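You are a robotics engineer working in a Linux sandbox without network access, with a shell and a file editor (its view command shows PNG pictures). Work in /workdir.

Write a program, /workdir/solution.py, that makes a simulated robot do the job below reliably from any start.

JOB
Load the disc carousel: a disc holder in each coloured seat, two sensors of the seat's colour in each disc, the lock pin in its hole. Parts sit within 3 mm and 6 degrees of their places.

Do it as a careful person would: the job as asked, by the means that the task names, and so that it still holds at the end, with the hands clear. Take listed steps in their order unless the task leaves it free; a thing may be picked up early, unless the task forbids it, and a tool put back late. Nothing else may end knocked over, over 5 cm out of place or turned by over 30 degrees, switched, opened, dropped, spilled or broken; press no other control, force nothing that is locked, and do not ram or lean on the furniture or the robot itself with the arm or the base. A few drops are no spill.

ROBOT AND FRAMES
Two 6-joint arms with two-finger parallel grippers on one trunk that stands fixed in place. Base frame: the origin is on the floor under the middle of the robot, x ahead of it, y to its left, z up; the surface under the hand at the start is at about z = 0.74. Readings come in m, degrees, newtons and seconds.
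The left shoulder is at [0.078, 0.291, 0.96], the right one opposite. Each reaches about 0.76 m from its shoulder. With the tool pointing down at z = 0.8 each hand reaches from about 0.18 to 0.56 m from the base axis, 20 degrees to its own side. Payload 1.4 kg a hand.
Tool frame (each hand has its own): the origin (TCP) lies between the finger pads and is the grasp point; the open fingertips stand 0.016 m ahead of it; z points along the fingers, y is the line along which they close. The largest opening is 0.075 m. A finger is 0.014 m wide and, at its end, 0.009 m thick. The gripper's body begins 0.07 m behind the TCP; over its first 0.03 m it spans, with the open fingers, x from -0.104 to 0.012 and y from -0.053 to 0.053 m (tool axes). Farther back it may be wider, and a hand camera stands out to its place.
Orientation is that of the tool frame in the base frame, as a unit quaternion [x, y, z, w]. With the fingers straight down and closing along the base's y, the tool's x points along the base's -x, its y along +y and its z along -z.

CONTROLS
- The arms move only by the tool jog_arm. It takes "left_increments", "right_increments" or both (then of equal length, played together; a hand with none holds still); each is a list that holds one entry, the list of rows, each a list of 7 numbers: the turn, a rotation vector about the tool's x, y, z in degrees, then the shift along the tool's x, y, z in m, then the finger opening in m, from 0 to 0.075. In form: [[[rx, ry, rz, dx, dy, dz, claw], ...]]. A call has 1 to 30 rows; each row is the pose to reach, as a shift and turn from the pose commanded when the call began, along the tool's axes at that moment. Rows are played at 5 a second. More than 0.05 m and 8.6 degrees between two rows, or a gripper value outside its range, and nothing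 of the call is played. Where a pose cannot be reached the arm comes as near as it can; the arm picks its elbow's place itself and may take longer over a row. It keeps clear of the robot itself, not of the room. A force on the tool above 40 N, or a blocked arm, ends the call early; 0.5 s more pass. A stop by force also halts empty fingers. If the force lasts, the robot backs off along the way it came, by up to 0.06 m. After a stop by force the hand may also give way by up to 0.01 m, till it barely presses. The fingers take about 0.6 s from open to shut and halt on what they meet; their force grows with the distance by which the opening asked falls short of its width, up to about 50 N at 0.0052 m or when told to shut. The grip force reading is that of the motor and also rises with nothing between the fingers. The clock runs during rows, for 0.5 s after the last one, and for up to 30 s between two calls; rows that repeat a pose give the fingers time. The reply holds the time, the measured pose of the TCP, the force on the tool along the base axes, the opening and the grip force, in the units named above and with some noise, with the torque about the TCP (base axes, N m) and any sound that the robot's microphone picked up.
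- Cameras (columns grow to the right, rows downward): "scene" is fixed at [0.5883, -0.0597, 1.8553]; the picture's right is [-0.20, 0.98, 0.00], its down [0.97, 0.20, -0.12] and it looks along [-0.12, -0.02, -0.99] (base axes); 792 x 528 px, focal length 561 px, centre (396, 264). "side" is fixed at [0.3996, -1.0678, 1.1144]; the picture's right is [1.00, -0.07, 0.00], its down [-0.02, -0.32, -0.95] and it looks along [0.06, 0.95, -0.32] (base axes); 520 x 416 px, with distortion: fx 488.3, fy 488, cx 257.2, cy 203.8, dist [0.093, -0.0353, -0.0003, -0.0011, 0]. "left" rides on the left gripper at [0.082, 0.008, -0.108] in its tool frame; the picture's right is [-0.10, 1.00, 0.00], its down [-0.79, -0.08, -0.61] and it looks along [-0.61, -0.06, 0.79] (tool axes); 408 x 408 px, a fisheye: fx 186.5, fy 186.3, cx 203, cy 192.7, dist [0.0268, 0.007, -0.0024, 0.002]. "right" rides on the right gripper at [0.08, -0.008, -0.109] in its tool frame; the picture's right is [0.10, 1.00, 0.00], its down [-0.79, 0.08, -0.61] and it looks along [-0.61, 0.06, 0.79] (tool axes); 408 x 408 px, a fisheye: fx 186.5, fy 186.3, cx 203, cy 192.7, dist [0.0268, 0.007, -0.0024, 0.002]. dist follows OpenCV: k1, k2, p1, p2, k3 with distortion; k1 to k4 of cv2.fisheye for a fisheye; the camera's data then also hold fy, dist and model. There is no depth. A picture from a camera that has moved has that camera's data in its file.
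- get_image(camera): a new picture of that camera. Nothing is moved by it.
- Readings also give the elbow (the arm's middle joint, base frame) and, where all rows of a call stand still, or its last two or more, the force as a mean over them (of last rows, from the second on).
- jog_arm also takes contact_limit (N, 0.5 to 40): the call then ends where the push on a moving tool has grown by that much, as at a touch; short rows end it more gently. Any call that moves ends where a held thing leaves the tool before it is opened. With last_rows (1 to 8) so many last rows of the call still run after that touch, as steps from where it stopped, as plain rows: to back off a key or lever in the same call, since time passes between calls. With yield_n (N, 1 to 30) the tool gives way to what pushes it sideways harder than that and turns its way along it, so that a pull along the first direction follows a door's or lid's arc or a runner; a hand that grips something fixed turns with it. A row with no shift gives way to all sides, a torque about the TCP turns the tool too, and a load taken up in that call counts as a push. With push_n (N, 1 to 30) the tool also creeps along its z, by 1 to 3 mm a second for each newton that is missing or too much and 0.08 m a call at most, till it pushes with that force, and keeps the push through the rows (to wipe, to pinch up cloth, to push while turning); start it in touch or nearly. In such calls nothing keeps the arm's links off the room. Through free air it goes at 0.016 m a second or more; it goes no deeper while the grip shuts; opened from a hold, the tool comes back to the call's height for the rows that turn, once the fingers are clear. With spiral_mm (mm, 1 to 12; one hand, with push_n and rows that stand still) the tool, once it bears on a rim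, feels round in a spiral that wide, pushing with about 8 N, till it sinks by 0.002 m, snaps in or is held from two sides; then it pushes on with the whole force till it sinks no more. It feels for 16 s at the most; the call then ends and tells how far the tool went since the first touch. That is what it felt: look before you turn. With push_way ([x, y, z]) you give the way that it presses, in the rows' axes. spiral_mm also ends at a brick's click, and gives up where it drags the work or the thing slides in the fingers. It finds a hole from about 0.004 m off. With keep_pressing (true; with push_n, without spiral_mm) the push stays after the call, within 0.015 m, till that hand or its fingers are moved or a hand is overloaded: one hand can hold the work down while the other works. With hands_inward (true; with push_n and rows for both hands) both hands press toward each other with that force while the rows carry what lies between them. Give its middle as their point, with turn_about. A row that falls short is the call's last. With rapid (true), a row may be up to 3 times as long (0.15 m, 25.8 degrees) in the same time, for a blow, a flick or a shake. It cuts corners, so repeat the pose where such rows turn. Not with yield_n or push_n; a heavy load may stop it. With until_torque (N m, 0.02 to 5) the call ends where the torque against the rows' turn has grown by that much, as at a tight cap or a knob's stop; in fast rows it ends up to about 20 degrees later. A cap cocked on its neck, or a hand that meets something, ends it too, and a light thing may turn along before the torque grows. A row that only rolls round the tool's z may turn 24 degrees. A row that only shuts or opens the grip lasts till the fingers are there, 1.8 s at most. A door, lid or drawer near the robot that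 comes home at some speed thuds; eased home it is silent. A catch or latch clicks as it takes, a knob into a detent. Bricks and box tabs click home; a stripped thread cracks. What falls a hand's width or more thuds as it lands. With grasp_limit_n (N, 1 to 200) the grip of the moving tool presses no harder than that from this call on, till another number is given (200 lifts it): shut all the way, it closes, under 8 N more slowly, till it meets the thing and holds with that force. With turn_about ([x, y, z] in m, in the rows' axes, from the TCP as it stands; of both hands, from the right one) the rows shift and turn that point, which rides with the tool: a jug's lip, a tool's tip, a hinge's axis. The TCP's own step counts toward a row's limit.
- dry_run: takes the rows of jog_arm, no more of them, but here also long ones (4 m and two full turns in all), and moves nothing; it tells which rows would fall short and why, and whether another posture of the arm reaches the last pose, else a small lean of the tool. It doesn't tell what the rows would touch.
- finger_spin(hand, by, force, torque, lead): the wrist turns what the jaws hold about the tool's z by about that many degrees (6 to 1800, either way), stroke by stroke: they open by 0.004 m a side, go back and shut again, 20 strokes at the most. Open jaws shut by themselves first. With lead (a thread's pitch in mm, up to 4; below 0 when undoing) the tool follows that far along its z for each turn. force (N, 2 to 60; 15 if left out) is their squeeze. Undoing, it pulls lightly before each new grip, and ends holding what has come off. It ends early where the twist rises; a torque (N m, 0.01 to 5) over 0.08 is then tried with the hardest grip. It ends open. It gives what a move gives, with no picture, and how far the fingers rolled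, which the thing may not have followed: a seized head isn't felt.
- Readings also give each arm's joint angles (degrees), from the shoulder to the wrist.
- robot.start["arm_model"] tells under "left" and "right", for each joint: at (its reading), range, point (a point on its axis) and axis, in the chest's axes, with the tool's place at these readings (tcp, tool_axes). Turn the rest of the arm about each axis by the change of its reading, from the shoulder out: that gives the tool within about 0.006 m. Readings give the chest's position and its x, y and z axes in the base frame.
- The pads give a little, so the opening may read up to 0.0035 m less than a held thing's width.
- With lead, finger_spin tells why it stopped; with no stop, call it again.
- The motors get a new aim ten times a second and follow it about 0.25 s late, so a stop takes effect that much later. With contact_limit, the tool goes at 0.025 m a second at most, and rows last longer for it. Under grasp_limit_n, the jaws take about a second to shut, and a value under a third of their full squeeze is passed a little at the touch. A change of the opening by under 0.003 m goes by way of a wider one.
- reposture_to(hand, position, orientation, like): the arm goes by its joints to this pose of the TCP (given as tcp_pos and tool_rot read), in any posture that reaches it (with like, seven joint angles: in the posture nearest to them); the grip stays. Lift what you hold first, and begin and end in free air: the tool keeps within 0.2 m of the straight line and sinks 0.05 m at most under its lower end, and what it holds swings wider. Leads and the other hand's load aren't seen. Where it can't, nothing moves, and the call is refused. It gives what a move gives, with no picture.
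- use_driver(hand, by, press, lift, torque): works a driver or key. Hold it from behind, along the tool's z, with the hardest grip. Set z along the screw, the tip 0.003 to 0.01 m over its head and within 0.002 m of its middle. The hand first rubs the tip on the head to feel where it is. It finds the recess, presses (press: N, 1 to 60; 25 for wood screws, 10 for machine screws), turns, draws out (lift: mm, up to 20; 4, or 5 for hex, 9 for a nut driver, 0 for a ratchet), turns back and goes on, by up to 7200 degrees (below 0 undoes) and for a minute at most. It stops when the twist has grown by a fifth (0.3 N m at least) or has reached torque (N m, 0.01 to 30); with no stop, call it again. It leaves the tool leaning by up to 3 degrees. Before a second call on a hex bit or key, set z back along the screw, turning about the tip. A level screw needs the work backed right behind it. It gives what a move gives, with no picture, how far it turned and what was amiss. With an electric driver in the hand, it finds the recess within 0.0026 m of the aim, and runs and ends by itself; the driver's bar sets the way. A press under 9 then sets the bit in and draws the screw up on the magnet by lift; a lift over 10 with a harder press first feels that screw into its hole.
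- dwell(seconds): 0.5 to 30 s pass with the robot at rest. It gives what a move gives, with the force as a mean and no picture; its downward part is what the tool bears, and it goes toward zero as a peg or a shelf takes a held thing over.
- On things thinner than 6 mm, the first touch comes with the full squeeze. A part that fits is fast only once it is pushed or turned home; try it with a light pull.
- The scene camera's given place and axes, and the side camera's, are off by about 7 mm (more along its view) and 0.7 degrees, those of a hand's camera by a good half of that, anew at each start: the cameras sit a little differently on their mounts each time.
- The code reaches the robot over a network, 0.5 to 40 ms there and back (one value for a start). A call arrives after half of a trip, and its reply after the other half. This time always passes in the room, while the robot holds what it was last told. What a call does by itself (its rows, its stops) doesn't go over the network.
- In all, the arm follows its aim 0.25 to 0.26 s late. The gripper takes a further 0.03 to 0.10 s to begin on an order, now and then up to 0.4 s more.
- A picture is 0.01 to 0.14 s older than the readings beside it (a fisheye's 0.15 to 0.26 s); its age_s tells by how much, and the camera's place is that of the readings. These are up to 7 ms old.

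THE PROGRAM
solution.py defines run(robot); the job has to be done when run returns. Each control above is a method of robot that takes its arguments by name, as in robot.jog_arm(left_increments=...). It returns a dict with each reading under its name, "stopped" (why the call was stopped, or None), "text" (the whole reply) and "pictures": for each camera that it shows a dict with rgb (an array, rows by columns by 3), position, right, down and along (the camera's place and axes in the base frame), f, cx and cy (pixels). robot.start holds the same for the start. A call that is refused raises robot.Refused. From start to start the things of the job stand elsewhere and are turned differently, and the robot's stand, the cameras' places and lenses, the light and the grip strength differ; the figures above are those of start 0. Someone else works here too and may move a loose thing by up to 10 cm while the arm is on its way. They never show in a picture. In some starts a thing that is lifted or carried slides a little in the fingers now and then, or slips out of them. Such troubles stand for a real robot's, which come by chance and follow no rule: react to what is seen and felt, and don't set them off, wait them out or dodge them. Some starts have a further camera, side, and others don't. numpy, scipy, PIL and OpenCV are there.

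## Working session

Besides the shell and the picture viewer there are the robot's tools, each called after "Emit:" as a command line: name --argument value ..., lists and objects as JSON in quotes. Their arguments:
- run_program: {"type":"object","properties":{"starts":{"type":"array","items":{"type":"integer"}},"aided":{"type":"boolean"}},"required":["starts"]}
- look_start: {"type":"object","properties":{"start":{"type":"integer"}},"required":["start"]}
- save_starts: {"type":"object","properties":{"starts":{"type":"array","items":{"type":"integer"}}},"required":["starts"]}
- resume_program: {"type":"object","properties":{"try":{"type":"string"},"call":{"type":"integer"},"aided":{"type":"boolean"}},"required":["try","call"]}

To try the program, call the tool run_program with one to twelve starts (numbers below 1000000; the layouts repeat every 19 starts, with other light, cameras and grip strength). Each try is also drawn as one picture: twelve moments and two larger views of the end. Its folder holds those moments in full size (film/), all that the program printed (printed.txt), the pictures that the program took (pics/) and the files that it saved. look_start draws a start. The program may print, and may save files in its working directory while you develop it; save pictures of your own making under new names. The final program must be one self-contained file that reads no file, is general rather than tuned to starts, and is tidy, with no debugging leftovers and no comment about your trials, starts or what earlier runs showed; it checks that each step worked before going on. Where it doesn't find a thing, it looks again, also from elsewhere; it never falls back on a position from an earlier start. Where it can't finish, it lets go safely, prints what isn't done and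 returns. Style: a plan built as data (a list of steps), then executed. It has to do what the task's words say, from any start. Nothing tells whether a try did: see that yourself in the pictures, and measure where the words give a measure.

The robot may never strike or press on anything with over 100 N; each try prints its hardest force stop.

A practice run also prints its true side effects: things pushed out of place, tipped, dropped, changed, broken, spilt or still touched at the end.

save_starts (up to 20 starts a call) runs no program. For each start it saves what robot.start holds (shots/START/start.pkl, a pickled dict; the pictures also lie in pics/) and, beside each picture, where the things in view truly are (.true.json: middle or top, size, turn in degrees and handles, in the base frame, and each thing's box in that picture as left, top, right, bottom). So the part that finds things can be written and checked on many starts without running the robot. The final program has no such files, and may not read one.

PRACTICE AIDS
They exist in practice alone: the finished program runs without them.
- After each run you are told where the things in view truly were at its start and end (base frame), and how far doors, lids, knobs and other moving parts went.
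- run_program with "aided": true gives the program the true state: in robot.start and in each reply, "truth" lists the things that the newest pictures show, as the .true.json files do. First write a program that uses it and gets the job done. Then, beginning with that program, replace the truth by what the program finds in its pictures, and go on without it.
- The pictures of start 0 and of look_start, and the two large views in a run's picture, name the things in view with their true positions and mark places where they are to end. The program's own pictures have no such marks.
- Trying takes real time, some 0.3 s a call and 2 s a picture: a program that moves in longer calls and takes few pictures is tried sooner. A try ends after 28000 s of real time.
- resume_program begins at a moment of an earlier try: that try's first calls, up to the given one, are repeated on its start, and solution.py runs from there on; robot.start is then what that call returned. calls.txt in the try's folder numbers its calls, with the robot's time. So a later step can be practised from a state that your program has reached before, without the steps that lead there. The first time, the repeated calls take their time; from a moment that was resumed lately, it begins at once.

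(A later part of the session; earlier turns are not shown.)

```bash
cd /workdir; cat src/p5_job.py
```

```text
# ---------------------------------------------------------------- the job

@dataclass(eq=False)
class Step:
    """Fits one part: at a frame on the carousel, or on the part of an earlier step, so deep."""
    name: str
    colour: str
    holder: str
    frame: np.ndarray
    depth: float


DISC_STEPS = [Step(f"disc holder in the {seat} seat", "black", None, frame, SEAT_DEPTH) for seat, frame in SEATS.items()]
SENSOR_STEPS = [Step(f"{seat} sensor in the {slot} slot", seat, f"disc holder in the {seat} seat", frame, SLOT_DEPTH)
                for seat in ("green", "blue", "purple", "red", "yellow") for slot, frame in SLOTS.items()]
PIN_STEP = Step("lock pin in its hole", "orange", None, LOCK, LOCK_DEPTH)
STEPS = [*DISC_STEPS, *SENSOR_STEPS, PIN_STEP]

# The plan: a method of Job and its arguments. A stage ends with an inspection of the carousel.
PLAN = [("survey",), ("make_room",), ("stage", DISC_STEPS), ("stage", DISC_STEPS + SENSOR_STEPS), ("stage", STEPS)]

# Places to look from: x, y towards the arm's own side, z; turn to that side, tilt; opening.
SURVEY = [((-0.10, 0.08, 0.21), 0, 0, 75), ((-0.09, -0.04, 0.17), 65, 5, 75), ((0.0, 0.0, 0.17), 0, 30, 45),
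          ((0.0, 0.10, 0.17), -70, 5, 15), ((0.10, 0.22, 0.17), -85, 15, 75), ((-0.08, 0.36, 0.21), 0, 0, 75)]
TABLE_AREA = np.array([(-0.26, -0.62), (0.32, 0.62)])
TOUR = box_points((-120, -480, 0), (140, 480, 0), (2, 5, 1))

# Leeways of a pose: aside, in height, in angle.
ROUGH, CLOSE, FINE = (1.5 * MM, 2.5 * MM, 1.2 * DEG), (MM, 1.5 * MM, 1.2 * DEG), (0.5 * MM, 1.5 * MM, 1.2 * DEG)
POISE, SHAKE = 3.5 * MM, 3 * MM
# At the most: tries at a hole, carries for a step, rounds of a stage, tours of the table.
TRIES, LEGS, ROUNDS, TOURS = 8, 12, 2, 2


def nominal(step):
    """The part of a step, at its place on the carousel."""
    holder = [nominal(other).frame for other in STEPS if other.name == step.holder]
    return Part(step.colour, holder[0] @ step.frame if holder else step.frame)


def resting_spread(view, part, aside, up, yaw):
    """The spread of a resting part, less what only its seeming size could tell."""
    sizes = np.array([aside, aside, up])
    blind = unit((part.head - view.frame[:3, 3]) / sizes)
    spread = np.diag([*sizes, 0, 0, 0 if part.kind is PIN_KIND and part.upright else yaw])
    spread[:3, :3] -= np.outer(sizes * blind, blind)
    return np.kron(np.eye(2), part.frame[:3, :3].T) @ spread


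def held_spread(held, eye):
    """The spread of a part between the fingers. Only a disc is large enough to show its distance."""
    spread = np.zeros((6, 6))
    if held.kind is DISC_KIND:
        spread = np.diag([2 * MM, MM, 2 * MM, 0.3 * DEG, 2 * DEG, 2 * DEG])
    else:
        spread[:3, 0] = 2 * MM * unit(np.cross(Y, held.head - eye))
    return np.kron(np.eye(2), held.frame[:3, :3].T) @ spread


def rise(view, disc):
    """How much higher than thought a disc on the carousel is, by its size in a close view."""
    _, fit = fit_part([(view, view.hidden)], disc.colour, disc.frame, [2 * MM] * 3 + [0, 0, DEG], (4, 3, 2, 1.5), True)
    return fit.steps[2]


def squared(frame, grasp, kind):
    """A part's frame in the tool's once the fingers have shut on it: centred and square between them."""
    pad = pose(position=PAD)
    offset = steps_of(inverse(pad) @ frame @ grasp.frame @ pad)
    return pad @ nudge(offset * (1, 0, 1, 0, 1, kind is DISC_KIND)) @ inverse(grasp.frame @ pad)


class Search:
    """Where a held part has to seem to be when it truly is at its hole, after the tries that missed."""

    def __init__(self, doubt):
        draws = np.random.default_rng(0).standard_t(4, (3000, 4))
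        self.places = 0.45 * MM * draws[:, :3] + draws[:, 3:] * doubt
        self.odds = np.ones(len(draws))

    def chances(self, aims):
        """The chance that a try at each aim goes in, for each of the places."""
        apart = np.linalg.norm((self.places - aims[..., None, :])[..., :2], axis=-1)
        return 0.9 / (1 + (apart / (1.1 * MM)) ** 6)

    def aim(self):
        best = self.places[(self.chances(self.places[:600]) @ self.odds).argmax()]
        return np.average(self.places, 0, self.chances(best) * self.odds)

    def missed(self, aim):
        """A try came to rest on the rim at this place."""
        level = np.exp(-((aim[2] + 0.3 * MM - self.places[:, 2]) / MM) ** 2)
        self.odds = self.odds * (1 - self.chances(aim)) * (0.03 + level)


class Job:
    def __init__(self, robot):
        self.robot, self.loose, self.fitted = robot, [], {}
        self.tours, self.carries = TOURS, Counter()
        self.arms = [Arm(robot, side) for side in ("left", "right")]
        self.planner = self.scene_frame = self.floor = None

    @property
    def parts(self):
        return self.loose + list(self.fitted.values())

    def others(self, part):
        return [other for other in self.parts if other is not part]

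    def missing(self):
        return [colour for colour, sort in SORTS.items() if sum(part.colour == colour for part in self.parts) < sort.count]

    def place_of(self, step):
        return self.fitted[step.holder].frame @ step.frame if step.holder else step.frame

    def park(self, but=None):
        for arm in self.arms:
            if arm is not but:
                arm.park()

    def attempt(self, action, *arguments):
        """Do something that may go wrong; tells whether it worked."""
        try:
            action(*arguments)
        except (Trouble, self.robot.Refused) as trouble:
            print(trouble)
            return False
        return True

    # ---- looking

    def scene_picture(self):
        self.park()
        return self.robot.get_image(camera="scene")["pictures"]["scene"]

    def scene_view(self):
        view = View(self.scene_picture(), self.scene_frame)
        view.hidden |= view.cover([solid for arm in self.arms for solid in arm.solids()])
        return view

    def look(self, arm):
        return arm.look(self.fitted.values())

    def looks_at(self, place):
        """Views of a place from above, from three sides."""
        arm = min(self.arms, key=lambda arm: np.linalg.norm((arm.shoulder - place)[:2]))
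        aside = np.cross(unit((place - arm.shoulder) * (1, 1, 0)), Z)
        self.park(but=arm)
        for side in (0, 1, -1):
            tool = arm.station(place * (1, 1, 0) + 0.07 * side * aside + 0.165 * Z, 45 * DEG * side)
            if self.planner.clearance(arm, tool, WIDEST, self.parts) > 5 * MM:
                arm.travel(tool)
                yield self.look(arm)

    def survey(self):
        """Find the carousel, calibrate both arms on it, and find the parts."""
        view, carousel = next(filter(None, (locate_carousel(self.scene_picture()) for _ in range(3))), (None, None))
        if view is None:
            raise Trouble("the carousel isn't in sight")
        for arm in self.arms:
            arm.model.carousel = carousel
        self.scene_frame = view.frame
        scene = self.scene_view()
        self.planner, self.floor = Planner(self.arms, find_backdrop(scene)), find_floor(scene)
        self.take_stock(scene, (0, 0), 1.0)
        for arm in self.arms:
            views = []
            for (x, y, z), turned, tilt, opening in SURVEY:
                arm.opening = opening * MM
                arm.travel(arm.station(np.array([x, y * arm.outward, z]), turned * arm.outward * DEG, tilt * DEG))
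                views.append(self.look(arm))
            arm.find_fingers(views)
            arm.park()
            for view in views:
                self.take_stock(view, view.frame[:2, 3], 0.25)

    def carousel_cover(self, view):
        return view.cover([PLATE.prism(PLATE_BOTTOM, RING_TOP), *(part.solid for part in self.fitted.values())])

    def lookalikes(self, view, colour):
        """A mask of the seats and the floor, as far as they might pass for parts of a colour."""
        rings = [solid for seat in SEATS if similar(colour, seat) for solid in ring_solids(seat)]
        return view.cover(rings + self.floor * similar(colour, "yellow"))

    def take_stock(self, view, centre, half):
        """Bring the standing parts up to date with what a view shows of a square of the table."""
        low, high = np.clip([np.subtract(centre, half), np.add(centre, half)], *TABLE_AREA)
        fallen = [part for part in self.loose if not (part.upright and part.on_table)]
        hidden = view.hidden | self.carousel_cover(view) | view.cover([part.solid for part in fallen])
        table = table_colour(view, hidden)
        self.loose = [part for part in self.loose
                      if np.abs(part.frame[:2, 3] - centre).max() > half or not vanished(view, hidden, table, part)]
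        found = [part for colour in SORTS
                 for part in find_parts(view, hidden | self.lookalikes(view, colour), table, colour, low, high)]
        for new in sorted(found, key=lambda part: -part.match):
            if new.match < 0.55:
                break
            old = min(filter(new.may_be, self.loose), key=new.distance, default=None)
            if old is None:
                self.loose.append(new)
            elif old not in fallen and old.view is not view and new.merit > 0.8 * old.merit:
                old.frame = nearest_twin(new.kind, new.frame, old.frame)
                old.colour, old.error, old.match, old.view = new.colour, new.error, new.match, view

    def recognise(self, views, step):
        """Enter the part of a step as fitted if some views together show it in its place."""
        place, small = self.place_of(step), [part.solid for part in self.parts if part.kind is not DISC_KIND]
        sights = [(view, view.hidden | view.cover(small)) for view in views]
        frame, fit = fit_part(sights, step.colour, place, [2 * MM] * 3 + [3 * DEG] * 3, (5, 3, 2, 1.5), True)
        turned = fit.steps[3:5] if step is PIN_STEP else fit.steps[3:]
        if fit.share > 0.6 and np.linalg.norm(fit.steps[:3]) < 2.2 * MM and np.linalg.norm(turned) < 4 * DEG:
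            self.fitted[step.name] = Part(step.colour, levelled(frame, place))
        return step.name in self.fitted

    def hunt(self, place, colours, step=None):
        """Look for parts of some colours round a place, however they lie and on whatever, unless a step is done."""
        views = list(self.looks_at(place))
        if len(views) < 2 or step and self.recognise(views, step):
            return
        low, high = np.clip([place[:2] - 0.18, place[:2] + 0.18], *TABLE_AREA)
        tables = [table_colour(view, view.hidden | self.carousel_cover(view)) for view in views]
        for colour in colours:
            known = [part.solid for part in self.parts if colour == "black" or part.kind is not DISC_KIND]
            sights = [(view, view.hidden | view.cover(known) | self.lookalikes(view, colour), table)
                      for view, table in zip(views, tables)]
            obstacles = STATION + [part.obstacle for part in self.parts]
            found = [examine_stray(sights, colour, head, obstacles) for head in find_blobs(sights, colour, low, high)
                     if head[0] < self.planner.card(head[1])]
            if any(part.match > 0.55 for part in found):
                self.loose.append(max(found, key=lambda part: part.match))

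    def seek(self):
        """Look for missing parts with the scene camera, and then all over the table."""
        if self.missing():
            self.take_stock(self.scene_view(), (0, 0), 1.0)
        if self.missing() and self.tours:
            for place in sorted(TOUR, key=np.linalg.norm):
                self.attempt(self.hunt, place, self.missing())
                if not self.missing():
                    return
            self.tours -= 1

    def refit(self, view, part, spread, hidden, seated=False, reaches=(5, 3, 2, 1.5)):
        """Fit a part's frame anew to a view."""
        frame, fit = fit_part([(view, hidden)], part.colour, part.frame, spread, reaches, seated)
        if fit.matched >= 8:
            part.frame = frame
        return fit

    def confirm(self, view, part, aside, yaw, extra=(), least=0):
        """Fit a resting part to a view, past whatever stands before it; tells whether the view agrees."""
        eye = view.frame[:3, 3]
        nearer = [other for other in self.others(part)
                  if np.linalg.norm(other.head - eye) < np.linalg.norm(part.head - eye) and other.head[2] > part.head[2] - 15 * MM]
        hidden = view.hidden | view.cover([other.solid for other in [*nearer, *extra]])
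        on_plate = part.head[2] > PLATE_TOP
        if not on_plate:
            hidden |= self.carousel_cover(view)
        up = aside / 1000 if on_plate else (0.7 if view.located else 1.5) * MM
        fit = self.refit(view, part, resting_spread(view, part, aside, up, yaw), hidden, on_plate)
        return fit.matched >= max(0.45 * fit.seen - 6, least)

    def sits(self, view, part, place):
        """Whether a view shows a part in its place on the carousel."""
        seen = self.confirm(view, part, 2 * MM, 3 * DEG, least=8)
        offset = steps_of(inverse(place) @ nearest_twin(part.kind, part.frame, place))
        return seen and np.linalg.norm(offset[:3]) < 2.8 * MM and (part.kind is PIN_KIND or abs(offset[5]) < 6 * DEG)

    def shows(self, view, step):
        """Whether a view shows the part of a step in its place."""
        part = self.fitted[step.name]
        frame, sits = part.frame, self.sits(view, part, self.place_of(step))
        part.frame = frame
        return sits

    def inspect(self):
        """Strike off the fitted parts that no view shows in their places any more."""
        doubted = [step for step in STEPS if step.name in self.fitted]
        for step in doubted:
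            for view in self.looks_at(nominal(step).head) if step in doubted else ():
                doubted = [other for other in doubted if not self.shows(view, other)]
                if step not in doubted:
                    break
        for step in STEPS:
            if step in doubted or step.holder not in (None, *self.fitted):
                self.fitted.pop(step.name, None)
        if doubted:
            raise Trouble("no longer in place: " + "; ".join(step.name for step in doubted))

    def sight(self, arm, holder=None):
        """Look, and fit the held part and the disc that it goes into; tells whether the part was found."""
        view = self.look(arm)
        if arm.width < 4 * MM:
            raise Trouble("the part has slipped out of the fingers")
        part, slid = [Part(arm.held.colour, arm.tool @ arm.held.frame) for _ in range(2)]
        hidden = view.hidden if part.kind is DISC_KIND else view.border
        spread = held_spread(arm.held, arm.mount[:3, 3])
        fit = self.refit(view, part, spread, hidden)
        if fit.share < 0.7:
            wider = self.refit(view, slid, 2 * spread, hidden, reaches=(14, 10, 7, 5, 3, 2, 1.5))
            if wider.share > max(fit.share + 0.15, 0.55):
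                part, fit = slid, wider
        arm.held.frame = inverse(arm.tool) @ part.frame
        if holder and not self.confirm(view, holder, 0.4 * MM, DEG, [part]):
            raise Trouble("the disc holder isn't in its seat")
        return fit.share > (0.35 if part.kind is DISC_KIND else 0.15)

    # ---- handling

    def opening(self, arm, tool, width, others):
        """The opening that leaves as much room outside the fingers as inside."""
        spares = np.array([5, 7, 10, 13, 16]) * MM
        gaps = [self.planner.clearance(arm, tool, width + spare, others) for spare in spares]
        return min(width + spares[np.minimum(spares / 2, gaps).argmax()], WIDEST)

    def take(self, leg):
        """Shut the fingers on a part. On a lying one they reach down to whatever it lies on."""
        def tool(height=0.0):
            return lifted(part.frame @ grasp.frame, height)

        def confirm(view):
            if not (part in self.loose and self.confirm(view, part, 2.5 * MM, 4 * DEG)):
                self.loose = [other for other in self.loose if other is not part]
                raise Trouble("the part isn't where it was")

        def cost():
            return self.planner.costs(arm, part.frame[None], [grasp], self.others(part)).item()

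        arm, part, grasp = leg.arm, leg.part, skewed(leg.grasp, leg.skew)
        colour, planned = part.colour, cost()
        arm.opening = self.opening(arm, tool(), grasp.width, self.others(part))
        arm.travel(arm.within_reach(tool(HOVER + 15 * MM), 20 * MM))
        view = self.look(arm)
        self.take_stock(view, part.frame[:2, 3], 0.14)
        confirm(view)
        if part.colour != colour or cost() > 1.3 * planned + 2:
            raise Trouble("the part stands otherwise than planned")
        above, sink = part.kind.height - part.kind.grip_height + 12 * MM, 0 if part.upright else 3.5 * MM
        arm.line(arm.within_reach(tool(above)))
        confirm(self.look(arm))
        arm.settle(arm.within_reach(tool(above)), ROUGH)
        arm.line(tool(-sink), 5 * MM)
        arm.settle(tool(-sink), CLOSE)
        confirm(self.look(arm))
        if arm.miss(tool())[2] > 5 * MM:
            raise Trouble("the hand doesn't get down to the part")
        held = inverse(arm.tool) @ part.frame
        arm.grip(0)
        self.loose.remove(part)
        if not (leg.grasp.width - 5 * MM if grasp.square else 4 * MM) < arm.width < leg.grasp.width + 2.5 * MM:
            arm.grip(grasp.width + SPARE)
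            raise Trouble("the fingers missed the part")
        arm.held = Part(part.colour, squared(held, leg.grasp, part.kind))

    def lift(self, arm):
        """Raise a held part, keeping it away from the carousel's overhanging plate."""
        corners = moved(arm.tool, arm.held.solid)
        lack = 10 * MM - PLATE.gap(corners).min()
        if lack > 0 and corners[:, 2].min() < PLATE_BOTTOM / 2:
            arm.line(pose(position=5 * MM * Z + lack * unit(corners.mean(0) * (1, 1, 0))) @ arm.tool, 4 * MM)
            arm.line(arm.within_reach(lifted(arm.tool, 20 * MM)), 7 * MM)
        arm.line(arm.within_reach(lifted(arm.tool, HOVER)))

    def push(self, arm, height):
        """Press a held part down for as long as it sinks, and shake it where it stops short of its height zero."""
        shake = 0.0
        for _ in range(8):
            before = height()
            arm.press(np.clip(before + 4 * MM, 2 * MM, 9 * MM), shake)
            stuck = before - height() < 1.5 * MM
            if height() < MM or stuck and shake:
                return
            shake = SHAKE if stuck else 0.0

    def insert(self, arm, goal, depth, holder):
        """Bring a held part home in a place of some depth; the goal is in the holder's frame, if any."""
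        def tool(height, aim=np.zeros(3)):
            return pose(position=aim + height * Z) @ (holder.frame @ goal if holder else goal) @ inverse(held.frame)

        def offset():
            return arm.miss(tool(0), held.frame[:3, 3])

        def sight():
            if not self.sight(arm, holder):
                raise Trouble("the part has turned in the fingers")

        held = arm.held
        arm.travel(arm.within_reach(tool(depth + 22 * MM), 10 * MM))
        sight()
        arm.line(tool(depth + 6 * MM), 5 * MM)
        sight()
        ray = arm.tool[:3, :3] @ unit(held.head - arm.mount[:3, 3])
        search = Search(ray * (0.5 if held.kind is DISC_KIND else 1.5) * MM)
        for _ in range(TRIES):
            foot, aim = held.frame[:3, 3], search.aim()
            arm.settle(tool(depth, aim), FINE if depth > SEAT_DEPTH else CLOSE, foot, POISE)
            arm.dip((offset() - aim)[2] - depth + 3.5 * MM, foot)
            touched = offset() - depth * Z
            self.push(arm, lambda: offset()[2])
            self.sight(arm, holder)
            height = offset()[2]
            if height < min(depth - 3.5 * MM, 4.5 * MM) + max(aim[2], 0):
                return
            if height > depth - 5 * MM:
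                search.missed(np.r_[touched[:2], height - depth])
            arm.line(lifted(arm.tool, max(depth + aim[2] - height, 0) + POISE), 4 * MM)
        raise Trouble("the part doesn't go in")

    def release(self, arm, width, place):
        """Let go of a part that rests in a place, and draw back."""
        part = Part(arm.held.colour, levelled(arm.tool @ arm.held.frame, place))
        arm.grip(self.opening(arm, arm.tool, width, self.parts))
        arm.held = None
        arm.line(arm.within_reach(lifted(arm.tool, HOVER)), 7 * MM)
        return part

    def set_down(self, leg, place):
        """Set a held part on the table. One that lies there is left to be looked for anew."""
        def tool(height):
            return lifted(place, height) @ inverse(arm.held.frame)

        arm = leg.arm
        arm.travel(arm.within_reach(tool(25 * MM), 10 * MM))
        self.sight(arm)
        arm.line(tool(8 * MM), 5 * MM)
        self.sight(arm)
        arm.settle(tool(5 * MM), ROUGH, arm.held.frame[:3, 3])
        arm.line(tool(-3.5 * MM), 4 * MM)
        self.sight(arm)
        part = self.release(arm, leg.grasp.width, place)
        if part.upright and self.confirm(self.look(arm), part, 2 * MM, 3 * DEG):
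            self.loose.append(part)

    def carry(self, leg, step):
        """Carry a part one leg on."""
        arm = leg.arm
        self.park(but=arm)
        self.take(leg)
        self.lift(arm)
        if not leg.last:
            return self.set_down(leg, leg.goal)
        holder = self.fitted.get(step.holder)
        self.insert(arm, inverse(holder.frame) @ leg.goal if holder else leg.goal, step.depth, holder)
        part = self.release(arm, leg.grasp.width, leg.goal)
        view = self.look(arm)
        if not self.sits(view, part, self.place_of(step)) or part.kind is DISC_KIND and rise(view, part) > 1.7 * MM:
            raise Trouble("the part doesn't sit in its place")
        self.fitted[step.name] = part

    def transfer(self, leg, step=None):
        """Carry a part. If that goes wrong, empty the hand safely and find out where the part is."""
        arm, count, grasped = leg.arm, len(self.parts), leg.part.frame @ leg.grasp.frame
        if not self.attempt(self.carry, leg, step):
            leg.part.failures += ((arm, grasped),)
        for place in self.planner.parkings(leg, self.parts) if arm.held else ():
            if arm.held and arm.width > 4 * MM:
                self.attempt(self.set_down, leg, place)
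        if arm.held and arm.width > 4 * MM:
            raise Trouble("there is no spot to set the part down")
        arm.held = None
        if len(self.parts) < count:
            self.attempt(self.hunt, arm.tool[:3, 3], [leg.part.colour], step if leg.last else None)
        self.attempt(self.seek)

    # ---- the plan's actions

    def make_room(self):
        """Move parts away that the loaded carousel would shut in."""
        self.attempt(self.seek)
        loaded = [nominal(step) for step in DISC_STEPS + SENSOR_STEPS]
        for part in [part for part in self.loose if part.kind is not DISC_KIND]:
            now, then = [self.planner.takes(part, self.others(part) + more)[1].min() for more in ([], loaded)]
            if then > now + 3 and part in self.loose:
                goal = next(nominal(step).frame for step in STEPS if step.colour == part.colour)
                legs = [leg for leg in self.planner.legs(part, goal, self.parts, -99, loaded) if not leg.last]
                if legs:
                    self.transfer(min(legs, key=lambda leg: leg.cost))

    def fit(self, step):
        """Fit one part, in as many legs as it takes; a part that fell on something goes first."""
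        while step.name not in self.fitted and step.holder in (None, *self.fitted) and self.carries[step.name] < LEGS:
            self.carries[step.name] += 1
            legs = [leg for part in self.loose if part.colour == step.colour
                    for leg in self.planner.legs(part, self.place_of(step), self.parts, DETOUR * self.carries[step.name])]
            if not legs:
                return
            self.transfer(min(legs, key=lambda leg: (leg.part.on_table, leg.cost)), step)

    def stage(self, steps):
        """Go through some steps until an inspection finds them all done; parts left over get a closer look."""
        for _ in range(ROUNDS):
            for step in steps:
                self.fit(step)
            if self.attempt(self.inspect) and all(step.name in self.fitted for step in steps):
                return
            wanted = [step.colour for step in steps if step.name not in self.fitted]
            for part in [part for part in self.loose if part.colour in wanted]:
                self.loose.remove(part)
                self.attempt(self.hunt, part.head, [part.colour])
            self.attempt(self.seek)


def run(robot):
    job = Job(robot)
    for action, *arguments in PLAN:
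        if not job.attempt(getattr(job, action), *arguments):
            break
    for arm in job.arms:
        job.attempt(arm.park)
    undone = [step.name for step in STEPS if step.name not in job.fitted]
    print("Not done: " + "; ".join(undone) if undone else "The carousel is loaded and locked.")
```

```bash
cd /workdir; cat src/p1_shapes.py src/p4_plan.py
```

```text
"""Load the disc carousel: five disc holders, two sensors in each, then the lock pin.

All work is done in the carousel's frame: origin on the table under its axle, x towards
the purple seat, z up. Lengths are in metres. The motors' readings are some degrees off,
so each arm is calibrated on the coloured seats, and every grasp and every insertion is
aimed with the hand's camera.
"""
from collections import Counter, namedtuple
from dataclasses import dataclass

import cv2
import numpy as np
from scipy import ndimage
from scipy.spatial.transform import Rotation

MM = 0.001
DEG = np.pi / 180
X, Y, Z = np.eye(3)


class Trouble(Exception):
    """A step did not work."""


# ---------------------------------------------------------------- poses

def turn(axis, angle):
    """Rotation matrices about one unit axis."""
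    x, y, z = axis
    cross = np.array([[0, -z, y], [z, 0, -x], [-y, x, 0]])
    angle = np.asarray(angle, float)[..., None, None]
    return np.eye(3) + np.sin(angle) * cross + (1 - np.cos(angle)) * (cross @ cross)


def pose(rotation=np.eye(3), position=(0, 0, 0)):
    position = np.asarray(position, float)
    frames = np.zeros(np.broadcast_shapes(rotation.shape[:-2], position.shape[:-1]) + (4, 4))
    frames[..., :3, :3], frames[..., :3, 3], frames[..., 3, 3] = rotation, position, 1
    return frames


def inverse(frame):
    return np.linalg.inv(frame)


def moved(frame, points):
    """The points of a frame, in its parent frame."""
    return points @ np.swapaxes(frame[..., :3, :3], -1, -2) + frame[..., None, :3, 3]


def lifted(frame, height):
    return pose(position=height * Z) @ frame


def standing(x, y, z=0.0, yaw=0.0):
    return pose(turn(Z, yaw), (x, y, z))


def yaw_of(frame):
    return np.arctan2(frame[1, 0], frame[0, 0])


def levelled(frame, like):
    """A frame with the height and the attitude of another one."""
    return pose(turn(Z, yaw_of(frame @ inverse(like))) @ like[:3, :3], (*frame[:2, 3], like[2, 3]))


def nudge(steps):
    """The frames of (shift, rotation vector) six-vectors."""
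    steps = np.asarray(steps, float)
    rotation = Rotation.from_rotvec(steps[..., 3:].reshape(-1, 3)).as_matrix()
    return pose(rotation.reshape(steps.shape[:-1] + (3, 3)), steps[..., :3])


def steps_of(frames):
    """The inverse of nudge."""
    vectors = Rotation.from_matrix(frames[..., :3, :3].reshape(-1, 3, 3)).as_rotvec()
    return np.concatenate([frames[..., :3, 3], vectors.reshape(frames.shape[:-2] + (3,))], -1)


def pointing(heading, tilt):
    """Tool axes with the fingers down, tilted towards a heading; they close across it."""
    return turn(Z, heading) @ turn(Y, -np.asarray(tilt)) @ np.diag([-1.0, 1.0, -1.0])


def unit(vectors):
    return vectors / (np.linalg.norm(vectors, axis=-1, keepdims=True) + 1e-12)


# ---------------------------------------------------------------- shapes

class Section:
    """A convex cross-section: a box with round corners, cut off at x = flat (all in mm)."""

    def __init__(self, half_x, half_y, corner=0.0, flat=np.inf):
        self.half, self.corner, self.flat = np.array([half_x, half_y]) * MM, corner * MM, flat * MM
        angles = (np.arange(144) + 0.5) * 2.5 * DEG
        points = 1.5 * self.half * np.c_[np.cos(angles), np.sin(angles)]
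        for _ in range(2):
            slopes = [self.gap(points + step) - self.gap(points - step) for step in np.eye(2) * 1e-5]
            self.normals = unit(np.stack(slopes, -1))
            for _ in range(30):
                points = points * (1 - self.gap(points) / self.half.max() / 1.5)[:, None]
        self.points = points

    def gap(self, points):
        """The distance of points from the section; below zero inside it."""
        beyond = np.abs(points[..., :2]) - self.half + self.corner
        u, v = beyond[..., 0], beyond[..., 1]
        box = np.hypot(np.maximum(u, 0), np.maximum(v, 0)) + np.minimum(np.maximum(u, v), 0)
        return np.maximum(box - self.corner, points[..., 0] - self.flat)

    def prism(self, low, high):
        return np.vstack([np.c_[self.points[::4], np.full(36, z)] for z in (low, high)])


def circle(radius, flat=np.inf):
    return Section(radius, radius, radius, flat)


TABLE_HEIGHT = 0.74
PLATE, PLATE_BOTTOM, PLATE_TOP = circle(136.5), 34 * MM, 46 * MM
RING, RING_TOP = circle(37.3), 52 * MM
SEAT, SEAT_DEPTH = circle(29.65, flat=26.35), RING_TOP - PLATE_TOP
SEATS = {colour: standing(0, 0, PLATE_TOP, 72 * DEG * index) @ standing(92 * MM, 0)
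         for index, colour in enumerate(("purple", "red", "yellow", "green", "blue"))}
DISC, DISC_HEIGHT = circle(29, flat=25.3), 20 * MM
MARK, MARK_PLACE = Section(1.63, 11.1), standing(24.07 * MM, 0, 20.3 * MM)
SLOT, SLOT_DEPTH = Section(6.25, 14.75, 4.75), 9 * MM
SLOTS = {"inner": standing(-13 * MM, 0, DISC_HEIGHT - SLOT_DEPTH),
         "outer": standing(13 * MM, 0, DISC_HEIGHT - SLOT_DEPTH)}
LOCK_RING, LOCK_HOLE, LOCK_DEPTH = circle(12.1), circle(8), 24 * MM
LOCK = standing(-116 * MM, 0, PLATE_TOP - LOCK_DEPTH)

# A kind of part: its bulk, the piece of it that is told by colour, and where it is gripped.
Kind = namedtuple("Kind", "name bulk height head head_low head_top grip_height")
DISC_KIND = Kind("disc holder", DISC, DISC_HEIGHT, DISC, 1.5 * MM, DISC_HEIGHT, 18 * MM)
SENSOR_KIND = Kind("sensor", Section(5.5, 14, 3), 36 * MM, Section(5.3, 12.55, 3.5), 21.3 * MM, 36.7 * MM, 26 * MM)
PIN_KIND = Kind("lock pin", circle(11.5), 46 * MM, circle(11.1), 24 * MM, 43.5 * MM, 39 * MM)
FALLEN = circle(23)


def head_of(kind):
    return (kind.head_low + kind.head_top) / 2 * Z


def resting(kind, upright):
    """The frame of a part that stands at the origin, or lies there with its head towards x."""
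    return np.eye(4) if upright else pose(turn(Y, 90 * DEG), (-kind.height / 2, 0, kind.bulk.half[0]))


# The parts by colour: kind, number, paint, and hue and saturation against the table's colour.
Sort = namedtuple("Sort", "kind count paint hue saturation")
SORTS = {"black": Sort(DISC_KIND, 5, None, None, None),
         "green": Sort(SENSOR_KIND, 2, (55, 150, 75), 125, 0.55),
         "blue": Sort(SENSOR_KIND, 2, (55, 105, 205), -138, 0.55),
         "purple": Sort(SENSOR_KIND, 2, (150, 70, 180), -59, 0.40),
         "red": Sort(SENSOR_KIND, 2, (210, 55, 55), 3, 0.95),
         "yellow": Sort(SENSOR_KIND, 2, (235, 180, 45), 36, 0.80),
         "orange": Sort(PIN_KIND, 1, (230, 80, 35), 11, 1.2)}


def similar(colour, other):
    """Whether two colours may be taken for each other."""
    return "black" in (colour, other) or abs(SORTS[colour].hue - SORTS[other].hue) < 20


# Upright prisms that the hands keep clear of: the carousel with its foot, racks and bin.
Obstacle = namedtuple("Obstacle", "section frame top")
STATION = [Obstacle(PLATE, standing(0, 0), PLATE_TOP),
           *[Obstacle(RING, seat, RING_TOP) for seat in SEATS.values()],
           Obstacle(Section(136, 80), standing(0, 0), 12 * MM),
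           Obstacle(Section(20, 111), standing(-3 * MM, -292 * MM), 13 * MM),
           Obstacle(Section(20, 111), standing(-95 * MM, -292 * MM), 13 * MM),
           Obstacle(Section(24, 24), standing(91 * MM, -235 * MM), 31 * MM),
           Obstacle(Section(120, 95), standing(395 * MM, 390 * MM), 130 * MM)]


def least_gaps(points, obstacles):
    """The least distance of each set of points from some obstacles, up to 2 cm."""
    least, low, high = np.full(len(points), 0.02), points.min(1), points.max(1)
    for section, frame, top in obstacles:
        beyond = np.maximum(low - frame[:3, 3], frame[:3, 3] - high)[:, :2].max(1)
        near = (beyond < np.linalg.norm(section.half) + 0.02) & (low[:, 2] < top + 0.02)
        if near.any():
            aside, above = section.gap(moved(inverse(frame), points[near])), points[near, :, 2] - top
            gaps = np.where((aside > 0) & (above > 0), np.hypot(aside, above), np.maximum(aside, above))
            least[near] = np.minimum(least[near], gaps.min(1))
    return least


# A finger's outline along the tool's z: z, near edge, far edge, thickness.
FINGER = MM * np.array([[17, 6.1, -6.2, 2.4], [8, 6.5, -14.2, 3.7], [0, 6.4, -20.3, 5.1],
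                        [-10, 6.4, -26.5, 7.0], [-20, 7.1, -32.8, 10.3], [-32, 6.9, -40.7, 15.4],
                        [-44, 7.3, -49.9, 20.1], [-50, 12, -90, 23], [-70, 12, -90, 23]])
# The room that a finger needs, as boxes that reach back from their z.
FINGER_ROOM = MM * np.array([[19.5, 7, -7, 9], [14, 7, -15, 9], [7.5, 7, -31, 9.4], [-4.5, 7, -50, 18],
                             [-18, 7, -72, 18], [-27, 7, -90, 24], [-38, 7, -98, 31]])
PAD = 10 * MM * Z
WIDEST = 75 * MM


def finger_points(shape, opening):
    """The corners of both fingers, by finger and section."""
    z, near, far, thickness = shape.T
    finger = np.stack([np.c_[x, opening / 2 + y, z] for x in (near, far) for y in (0 * thickness, thickness)], 1)
    return np.stack([finger, finger * (1, -1, 1)])


def finger_gaps(tools, opening, obstacles):
    """For each of some tool frames: about how far the fingers stay from the obstacles' top edges, up to 2 cm."""
    rims = np.vstack([moved(frame, np.c_[section.points, np.full(len(section.points), top - frame[2, 3])])
                      for section, frame, top in obstacles])
    near = (rims > tools[:, :3, 3].min(0) - 0.12) & (rims < tools[:, :3, 3].max(0) + 0.12)
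    x, y, z = np.moveaxis(moved(inverse(tools), rims[near.all(1)]), -1, 0)
    y = np.abs(y) - opening / 2
    close = (y > -0.02) & (y < 0.05) & (x < 0.03) & (z < 0.04 + np.minimum(x / 2, 0))
    x, y, z, least = x[close], y[close], z[close], np.full(len(tools), 0.02)
    gaps = [np.max([x - near, far - x, -y, y - thickness, z - tip], 0) for tip, near, far, thickness in FINGER_ROOM]
    np.minimum.at(least, close.nonzero()[0], np.min(gaps, 0))
    return least


def box_points(low, high, counts):
    axes = [np.linspace(*span) for span in zip(low, high, counts)]
    return MM * np.stack(np.meshgrid(*axes), -1).reshape(-1, 3)


BODY = box_points((-104, -53, -70), (12, 53, -100), (7, 7, 2))
CAMERA_BOX = box_points((-13, -13, -26), (13, 13, 1), (3, 3, 2))


def hand_points(opening, mount):
    return np.vstack([finger_points(FINGER_ROOM, opening).reshape(-1, 3), BODY, moved(mount, CAMERA_BOX)])


# The robot keeps balls on either side of each hand (x, y, z, radius) off its shoulders and their plate.
HAND_BALLS = MM * np.array([[x, side * y, z, radius] for side in (1, -1) for x, y, z, radius in (
    (1, 47, -12, 35), (0, 55, -52, 36), (-88, 53, -54, 38), (-57, 14, -57, 76), (-33, 0, -135, 77), (93, 10, -125, 31))])
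TRUNK_CENTRE, TRUNK_HALF, SHOULDER_RADIUS = np.array([0, 0, 0.825]), np.array([0.14, 0.42, 0.025]), 50 * MM


def trunk_gaps(tools, shoulder):
    """For each of some tool frames in the base frame: how much nearer the robot lets it come."""
    centres = moved(tools, HAND_BALLS[:, :3])
    beyond = np.abs(centres - TRUNK_CENTRE) - TRUNK_HALF
    plate = np.linalg.norm(np.maximum(beyond, 0), axis=-1) + np.minimum(beyond.max(-1), 0)
    joint = np.linalg.norm(centres - shoulder, axis=-1) - SHOULDER_RADIUS
    return (np.minimum(plate, joint) - HAND_BALLS[:, 3]).min(-1)


@dataclass(eq=False)
class Part:
    colour: str
    frame: np.ndarray
    error: float = np.inf
    match: float = 0.0
    view: object = None
    failures: tuple = ()

    @property
    def kind(self):
        return SORTS[self.colour].kind

    @property
    def upright(self):
        return bool(self.frame[2, 2] > 0.7)

    @property
    def on_table(self):
        return self.solid[:, 2].min() < 3 * MM

    @property
    def solid(self):
        return moved(self.frame, self.kind.bulk.prism(0, self.kind.height))

    @property
    def obstacle(self):
        if self.upright:
            return Obstacle(self.kind.bulk, self.frame, self.solid[:, 2].max())
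        return Obstacle(FALLEN, pose(position=self.solid.mean(0)), self.solid[:, 2].max())

    @property
    def head(self):
        return moved(self.frame, head_of(self.kind)[None])[0]

    @property
    def merit(self):
        return self.match ** 2 / self.error

    def distance(self, other):
        return np.linalg.norm((self.head - other.head)[:2])

    def may_be(self, other):
        """Whether this sighting may be of a part that is known already."""
        doubt = 2 * self.error * (self.colour == other.colour)
        return self.distance(other) < self.kind.bulk.half.min() + other.kind.bulk.half.min() + doubt


# ---------------------------------------------------------------- choosing grasps and ways

HEADINGS = np.arange(24) * 15 * DEG
TILTS = np.array([-40, -32, -24, -16, -8, 0, 8, 16, 22, 28, 33, 37, 41, 45, 50]) * DEG
HOVER, SPARE, DETOUR, ROUGH_COST = 35 * MM, 7 * MM, 2.0, 2.0
SEATED_TOP = PLATE_TOP + DISC_HEIGHT

# The tool's frame in the part's, the part's width there, and how little the grasp is liked.
Grasp = namedtuple("Grasp", "frame width cost square")
# How far the fingers may be rolled and turned on a sensor, which they square up as they shut.
Skew = namedtuple("Skew", "turn widening cost")
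SKEWS = [Skew(pose(turn(Z, yaw * DEG) @ turn(Y, roll * DEG)), (abs(roll) / 8 + abs(yaw) / 4) * MM,
              3 * bool(roll or yaw) + (abs(roll) + abs(yaw)) / 12)
         for yaw in (0, -16, 16) for roll in (0, -12, 12, -24, 24)]
# One carry: who takes which part, how, and to which frame; the last one ends in the part's place.
Leg = namedtuple("Leg", "arm part grasp skew goal last cost")


def pad_at(height, tilt):
    """Where the pads are when the tips of tilted fingers are as low as for upright pads at some height."""
    tip, edge = FINGER_ROOM[0, 0] - PAD[2], FINGER_ROOM[0, 1]
    return (height - tip + tip * np.cos(tilt) + edge * abs(np.sin(tilt))) * Z


def square_holds(kind, upright, heading, tilt):
    """Where the pads may take a resting part squarely from a heading: point, width there, and cost."""
    across, (thin, wide) = abs(np.sin(heading)), 2 * kind.head.half
    centre = pad_at(kind.grip_height if upright else 12.5 * MM, tilt)
    if not upright:
        if across < 0.001:
            return [(centre + MM * (13 * X + up * Z), wide, up) for up in (0, 3)]
        return [(centre + along * MM * Y, kind.height, 2 + abs(along) / 4) for along in (-9, 0, 9)
                if across > 0.999 and kind is SENSOR_KIND]
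    if kind is PIN_KIND:
        return [(centre, wide, 0.0)]
    if kind is DISC_KIND:
        short = wide / 2 - DISC.flat if across > 0.999 else 0
        return [(centre - short / 2 * X + up * MM * Z, wide - short, up) for up in (0, 3) if short or across < 0.72]
    if across > 0.999:
        return [(centre + MM * (along * Y + up * Z), thin, (abs(along) + up) / 6) for along in (-7, 0, 7) for up in (0, 7)]
    return [(centre + 6 * MM * Z, wide, 1.0)] if across < 0.001 else []


def rough_holds(kind, upright, heading, tilt):
    """Holds askew or off the middle, which only do for carrying a hemmed-in part to a free spot."""
    (ahead, aside, _), holds = turn(Z, heading).T, []
    alongs, ups = ((-15, -8, 0, 8, 15), (0, 3)) if kind is DISC_KIND else ((-5, 0, 5), (-4, 7 * (kind is SENSOR_KIND)))
    for up in ups if upright else ():
        span = (kind.bulk if up < 0 else kind.head).points @ aside[:2]
        centre = pad_at(kind.grip_height + up * MM, tilt) + (span.max() + span.min()) / 2 * aside
        holds += [(centre + along * MM * ahead, np.round(np.ptp(span), 3), ROUGH_COST + 2 * (along / alongs[-1]) ** 2)
                  for along in alongs]
    return holds


def grasps_of(holds, headings):
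    return {(kind, upright): [Grasp(inverse(resting(kind, upright)) @ pose(axes, point - axes @ PAD),
                                    width, cost + (tilt / (28 * DEG)) ** 2, holds is square_holds)
                              for heading in headings for tilt, axes in zip(TILTS, pointing(heading, TILTS))
                              for point, width, cost in holds(kind, upright, heading, tilt)]
            for kind in (DISC_KIND, SENSOR_KIND, PIN_KIND) for upright in (True, False)}


GRASPS, ROUGH_GRASPS = grasps_of(square_holds, HEADINGS), grasps_of(rough_holds, np.arange(0, 360, 7.5) * DEG)


def skewed(grasp, skew):
    """A grasp as it is before the fingers shut."""
    pad = pose(position=moved(grasp.frame, PAD[None])[0])
    allowed = grasp.width < 15 * MM or not skew.cost
    return Grasp(pad @ skew.turn @ inverse(pad) @ grasp.frame, grasp.width + skew.widening,
                 grasp.cost + skew.cost if allowed else np.inf, grasp.square)


def twins(kind, frame):
    """The frames in which a part looks the same as in the given one."""
    yaws = {DISC_KIND: HEADINGS[:1], SENSOR_KIND: HEADINGS[::12], PIN_KIND: HEADINGS}[kind]
    return frame @ pose(turn(Z, yaws))


def nearest_twin(kind, frame, other):
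    frames = twins(kind, frame)
    return frames[(frames[:, :3, :3] * other[:3, :3]).sum((1, 2)).argmax()]


def shortfall(value, enough, scale):
    return (np.maximum(enough - value, 0) / scale) ** 2


def poor_sight(part, eyes):
    """The cost of seeing a part at a flat angle, or only past the carousel's edge."""
    rays = unit(eyes - part.head)
    passing = part.head + rays / np.maximum(rays[:, 2:], 0.05) * max(SEATED_TOP - part.head[2], 0)
    return shortfall(rays[:, 2], 0.6, 0.3) + 1.5 * (PLATE.gap(passing) < 0) * (part.head[2] < PLATE_TOP)


class Planner:
    """Chooses arm, grasp and way for a part, clear of everything else."""

    def __init__(self, arms, backdrop):
        self.arms, self.backdrop = arms, backdrop

    def card(self, y):
        """The x at which the instruction card stands, for some y."""
        return np.interp(y, *self.backdrop, left=9, right=9)

    def gaps(self, arm, tools, opening, parts):
        """How far the hand stays from table and card, from things, and from the trunk, at some tool frames."""
        opening, obstacles = min(opening, WIDEST), STATION + [part.obstacle for part in parts]
        points = moved(tools, hand_points(opening, arm.mount))
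        x, y, z = np.moveaxis(points, -1, 0)
        card = 0.87 * (self.card(y) - x + np.minimum(z, 0.3) / 1.8)
        return np.array([np.minimum(z + 6 * MM, card).min(1),
                         np.minimum(least_gaps(points, obstacles), finger_gaps(tools, opening, obstacles)),
                         trunk_gaps(arm.chain.forward(arm.reach(tools)[0]), arm.chain.points[1]) - 5 * MM])

    def clearance(self, arm, tool, opening, parts):
        return self.gaps(arm, tool[None], opening, parts).min()

    def costs(self, arm, frames, grasps, parts, exactness=1.0):
        """For each frame of a part and each grasp: the cost of the arm being there.

        A nearly straight arm is unsteady, which matters the more, the more exact it has to be.
        """
        tools = frames[:, None] @ np.array([grasp.frame for grasp in grasps])
        joints, margins = arm.reach(tools)
        margins = np.minimum(margins, arm.reach(lifted(tools, exactness * 12 * MM))[1])
        widths = np.array([grasp.width for grasp in grasps])
        costs = (shortfall(margins, 10 * DEG, 7 * DEG) + shortfall(joints[..., 2], 42 * DEG, 8 * DEG)
                 + exactness * shortfall(joints[..., 2], 58 * DEG, 30 * DEG))
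        costs[margins < 2 * DEG] = np.inf
        for width in set(widths):
            chosen = np.isfinite(costs) & (widths == width)
            if chosen.any():
                gaps = self.gaps(arm, tools[chosen], width + SPARE, parts)
                narrowness = shortfall(gaps, 12 * MM, 7 * MM) + shortfall(gaps, 5 * MM, 1.8 * MM)
                costs[chosen] += np.where(gaps > -2 * MM, narrowness, np.inf).sum(0)
        return costs

    def take_costs(self, part, grasps, others):
        """For each arm and grasp: the cost of picking a part up."""
        tools = part.frame @ np.array([grasp.frame for grasp in grasps])
        costs = np.array([self.costs(arm, part.frame[None], grasps, others)[0]
                          + poor_sight(part, (tools @ arm.mount)[:, :3, 3]) for arm in self.arms])
        for arm, tool in part.failures:
            apart = np.linalg.norm(steps_of(inverse(tool) @ tools)[:, 3:], axis=1)
            costs[self.arms.index(arm)] += 5 * np.exp(-apart / (20 * DEG))
        return costs + [grasp.cost for grasp in grasps]

    def takes(self, part, others):
        """Grasps for a part, the square ones first; for each arm and grasp the least cost, and the skew for that."""
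        grasps, rough = GRASPS[part.kind, part.upright], ROUGH_GRASPS[part.kind, part.upright]
        costs = [self.take_costs(part, grasps, others)]
        if part.kind is SENSOR_KIND and part.upright and costs[0].min() > SKEWS[1].cost:
            costs += [self.take_costs(part, [skewed(grasp, skew) for grasp in grasps], others) for skew in SKEWS[1:]]
        costs, skews = np.min(costs, 0), np.argmin(costs, 0)
        if rough and costs.min() > ROUGH_COST + DETOUR:
            grasps, costs = grasps + rough, np.c_[costs, self.take_costs(part, rough, others)]
        return grasps, costs, np.pad(skews, ((0, 0), (0, len(grasps) - skews.shape[1])))

    def spots(self, arms, kind, upright, others):
        """Frames at free places on the table, by place and yaw, in which a part may be set down."""
        grid = box_points((-120, -300, 0), (240, 300, 0), (25, 41, 1))
        gaps = np.min([section.gap(moved(inverse(frame), grid))
                       for section, frame, _ in STATION + [other.obstacle for other in others]]
                      + [self.card(grid[:, 1]) - grid[:, 0]], 0)
        gaps -= (kind.bulk if upright else FALLEN).half.max()
        stretch = np.array([np.linalg.norm((grid - arm.shoulder)[:, :2], axis=1) for arm in arms])
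        merit = np.minimum(gaps, 45 * MM) * 3 - np.maximum(np.abs(stretch - 0.36).max(0), 0.06)
        merit[gaps < 10 * MM] = -np.inf
        spots = []
        while len(spots) < 6 and np.isfinite(merit.max()):
            spots.append(grid[merit.argmax()])
            merit[np.linalg.norm(grid - spots[-1], axis=1) < 40 * MM] = -np.inf
        return pose(turn(Z, HEADINGS), np.array(spots)[:, None]) @ resting(kind, upright)

    def parkings(self, leg, parts):
        """Frames at different spots in which a part may be set down again as it was taken, the best first."""
        spots = self.spots([leg.arm], leg.part.kind, leg.part.upright, parts)
        costs = np.array([self.costs(leg.arm, frames, [leg.grasp], parts)[:, 0] for frames in spots])
        return [spots[k, costs[k].argmin()] for k in np.argsort(costs.min(1))]

    def legs(self, part, goal, parts, detour=DETOUR, later=()):
        """Ways to carry a part on: to its goal, or else to a spot from which that is easier.

        A lying part has to be stood on the table first, and before that to lie flat on it.
        The later parts will be on the carousel by the time a part is fetched from its spot.
        """
        others = [other for other in parts if other is not part]
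        kind, squares = part.kind, GRASPS[part.kind, part.upright]
        goals = twins(kind, goal)
        if not part.upright:
            goals = np.concatenate([frames for arm in self.arms for frames in self.spots([arm], kind, True, others)[:3]])
        grasps, takes, skews = self.takes(part, others)
        puts = np.array([self.costs(arm, goals, squares, others, 3.0 if part.upright else 1.0) for arm in self.arms])
        direct = takes[:, None, :len(squares)] + puts + (0 if part.upright or part.on_table else np.inf)
        a, g, k = np.unravel_index(direct.argmin(), direct.shape)
        legs = [Leg(self.arms[a], part, grasps[k], SKEWS[skews[a, k]], goals[g], part.upright, direct.min())]
        onward = puts.min(1) + [grasp.cost for grasp in squares]
        bounds = takes.min(1)[:, None] + onward.min(1) + detour
        for a, b in sorted(np.ndindex(bounds.shape), key=lambda pair: bounds[pair]):
            if bounds[a, b] >= min(leg.cost for leg in legs):
                break
            firsts, seconds = np.argsort(takes[a])[:16], np.argsort(onward[b])[:16]
            for frames in self.spots([self.arms[a], self.arms[b]], kind, part.upright, others):
                down = self.costs(self.arms[a], frames, [grasps[k] for k in firsts], others)
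                up = self.costs(self.arms[b], frames, [grasps[k] for k in seconds], others + list(later))
                total = takes[a, firsts] + down + (up + onward[b, seconds]).min(1)[:, None] + detour
                y, k = np.unravel_index(total.argmin(), total.shape)
                legs.append(Leg(self.arms[a], part, grasps[firsts[k]], SKEWS[skews[a, firsts[k]]],
                                frames[y], False, total.min()))
        return [leg for leg in legs if np.isfinite(leg.cost)]
```

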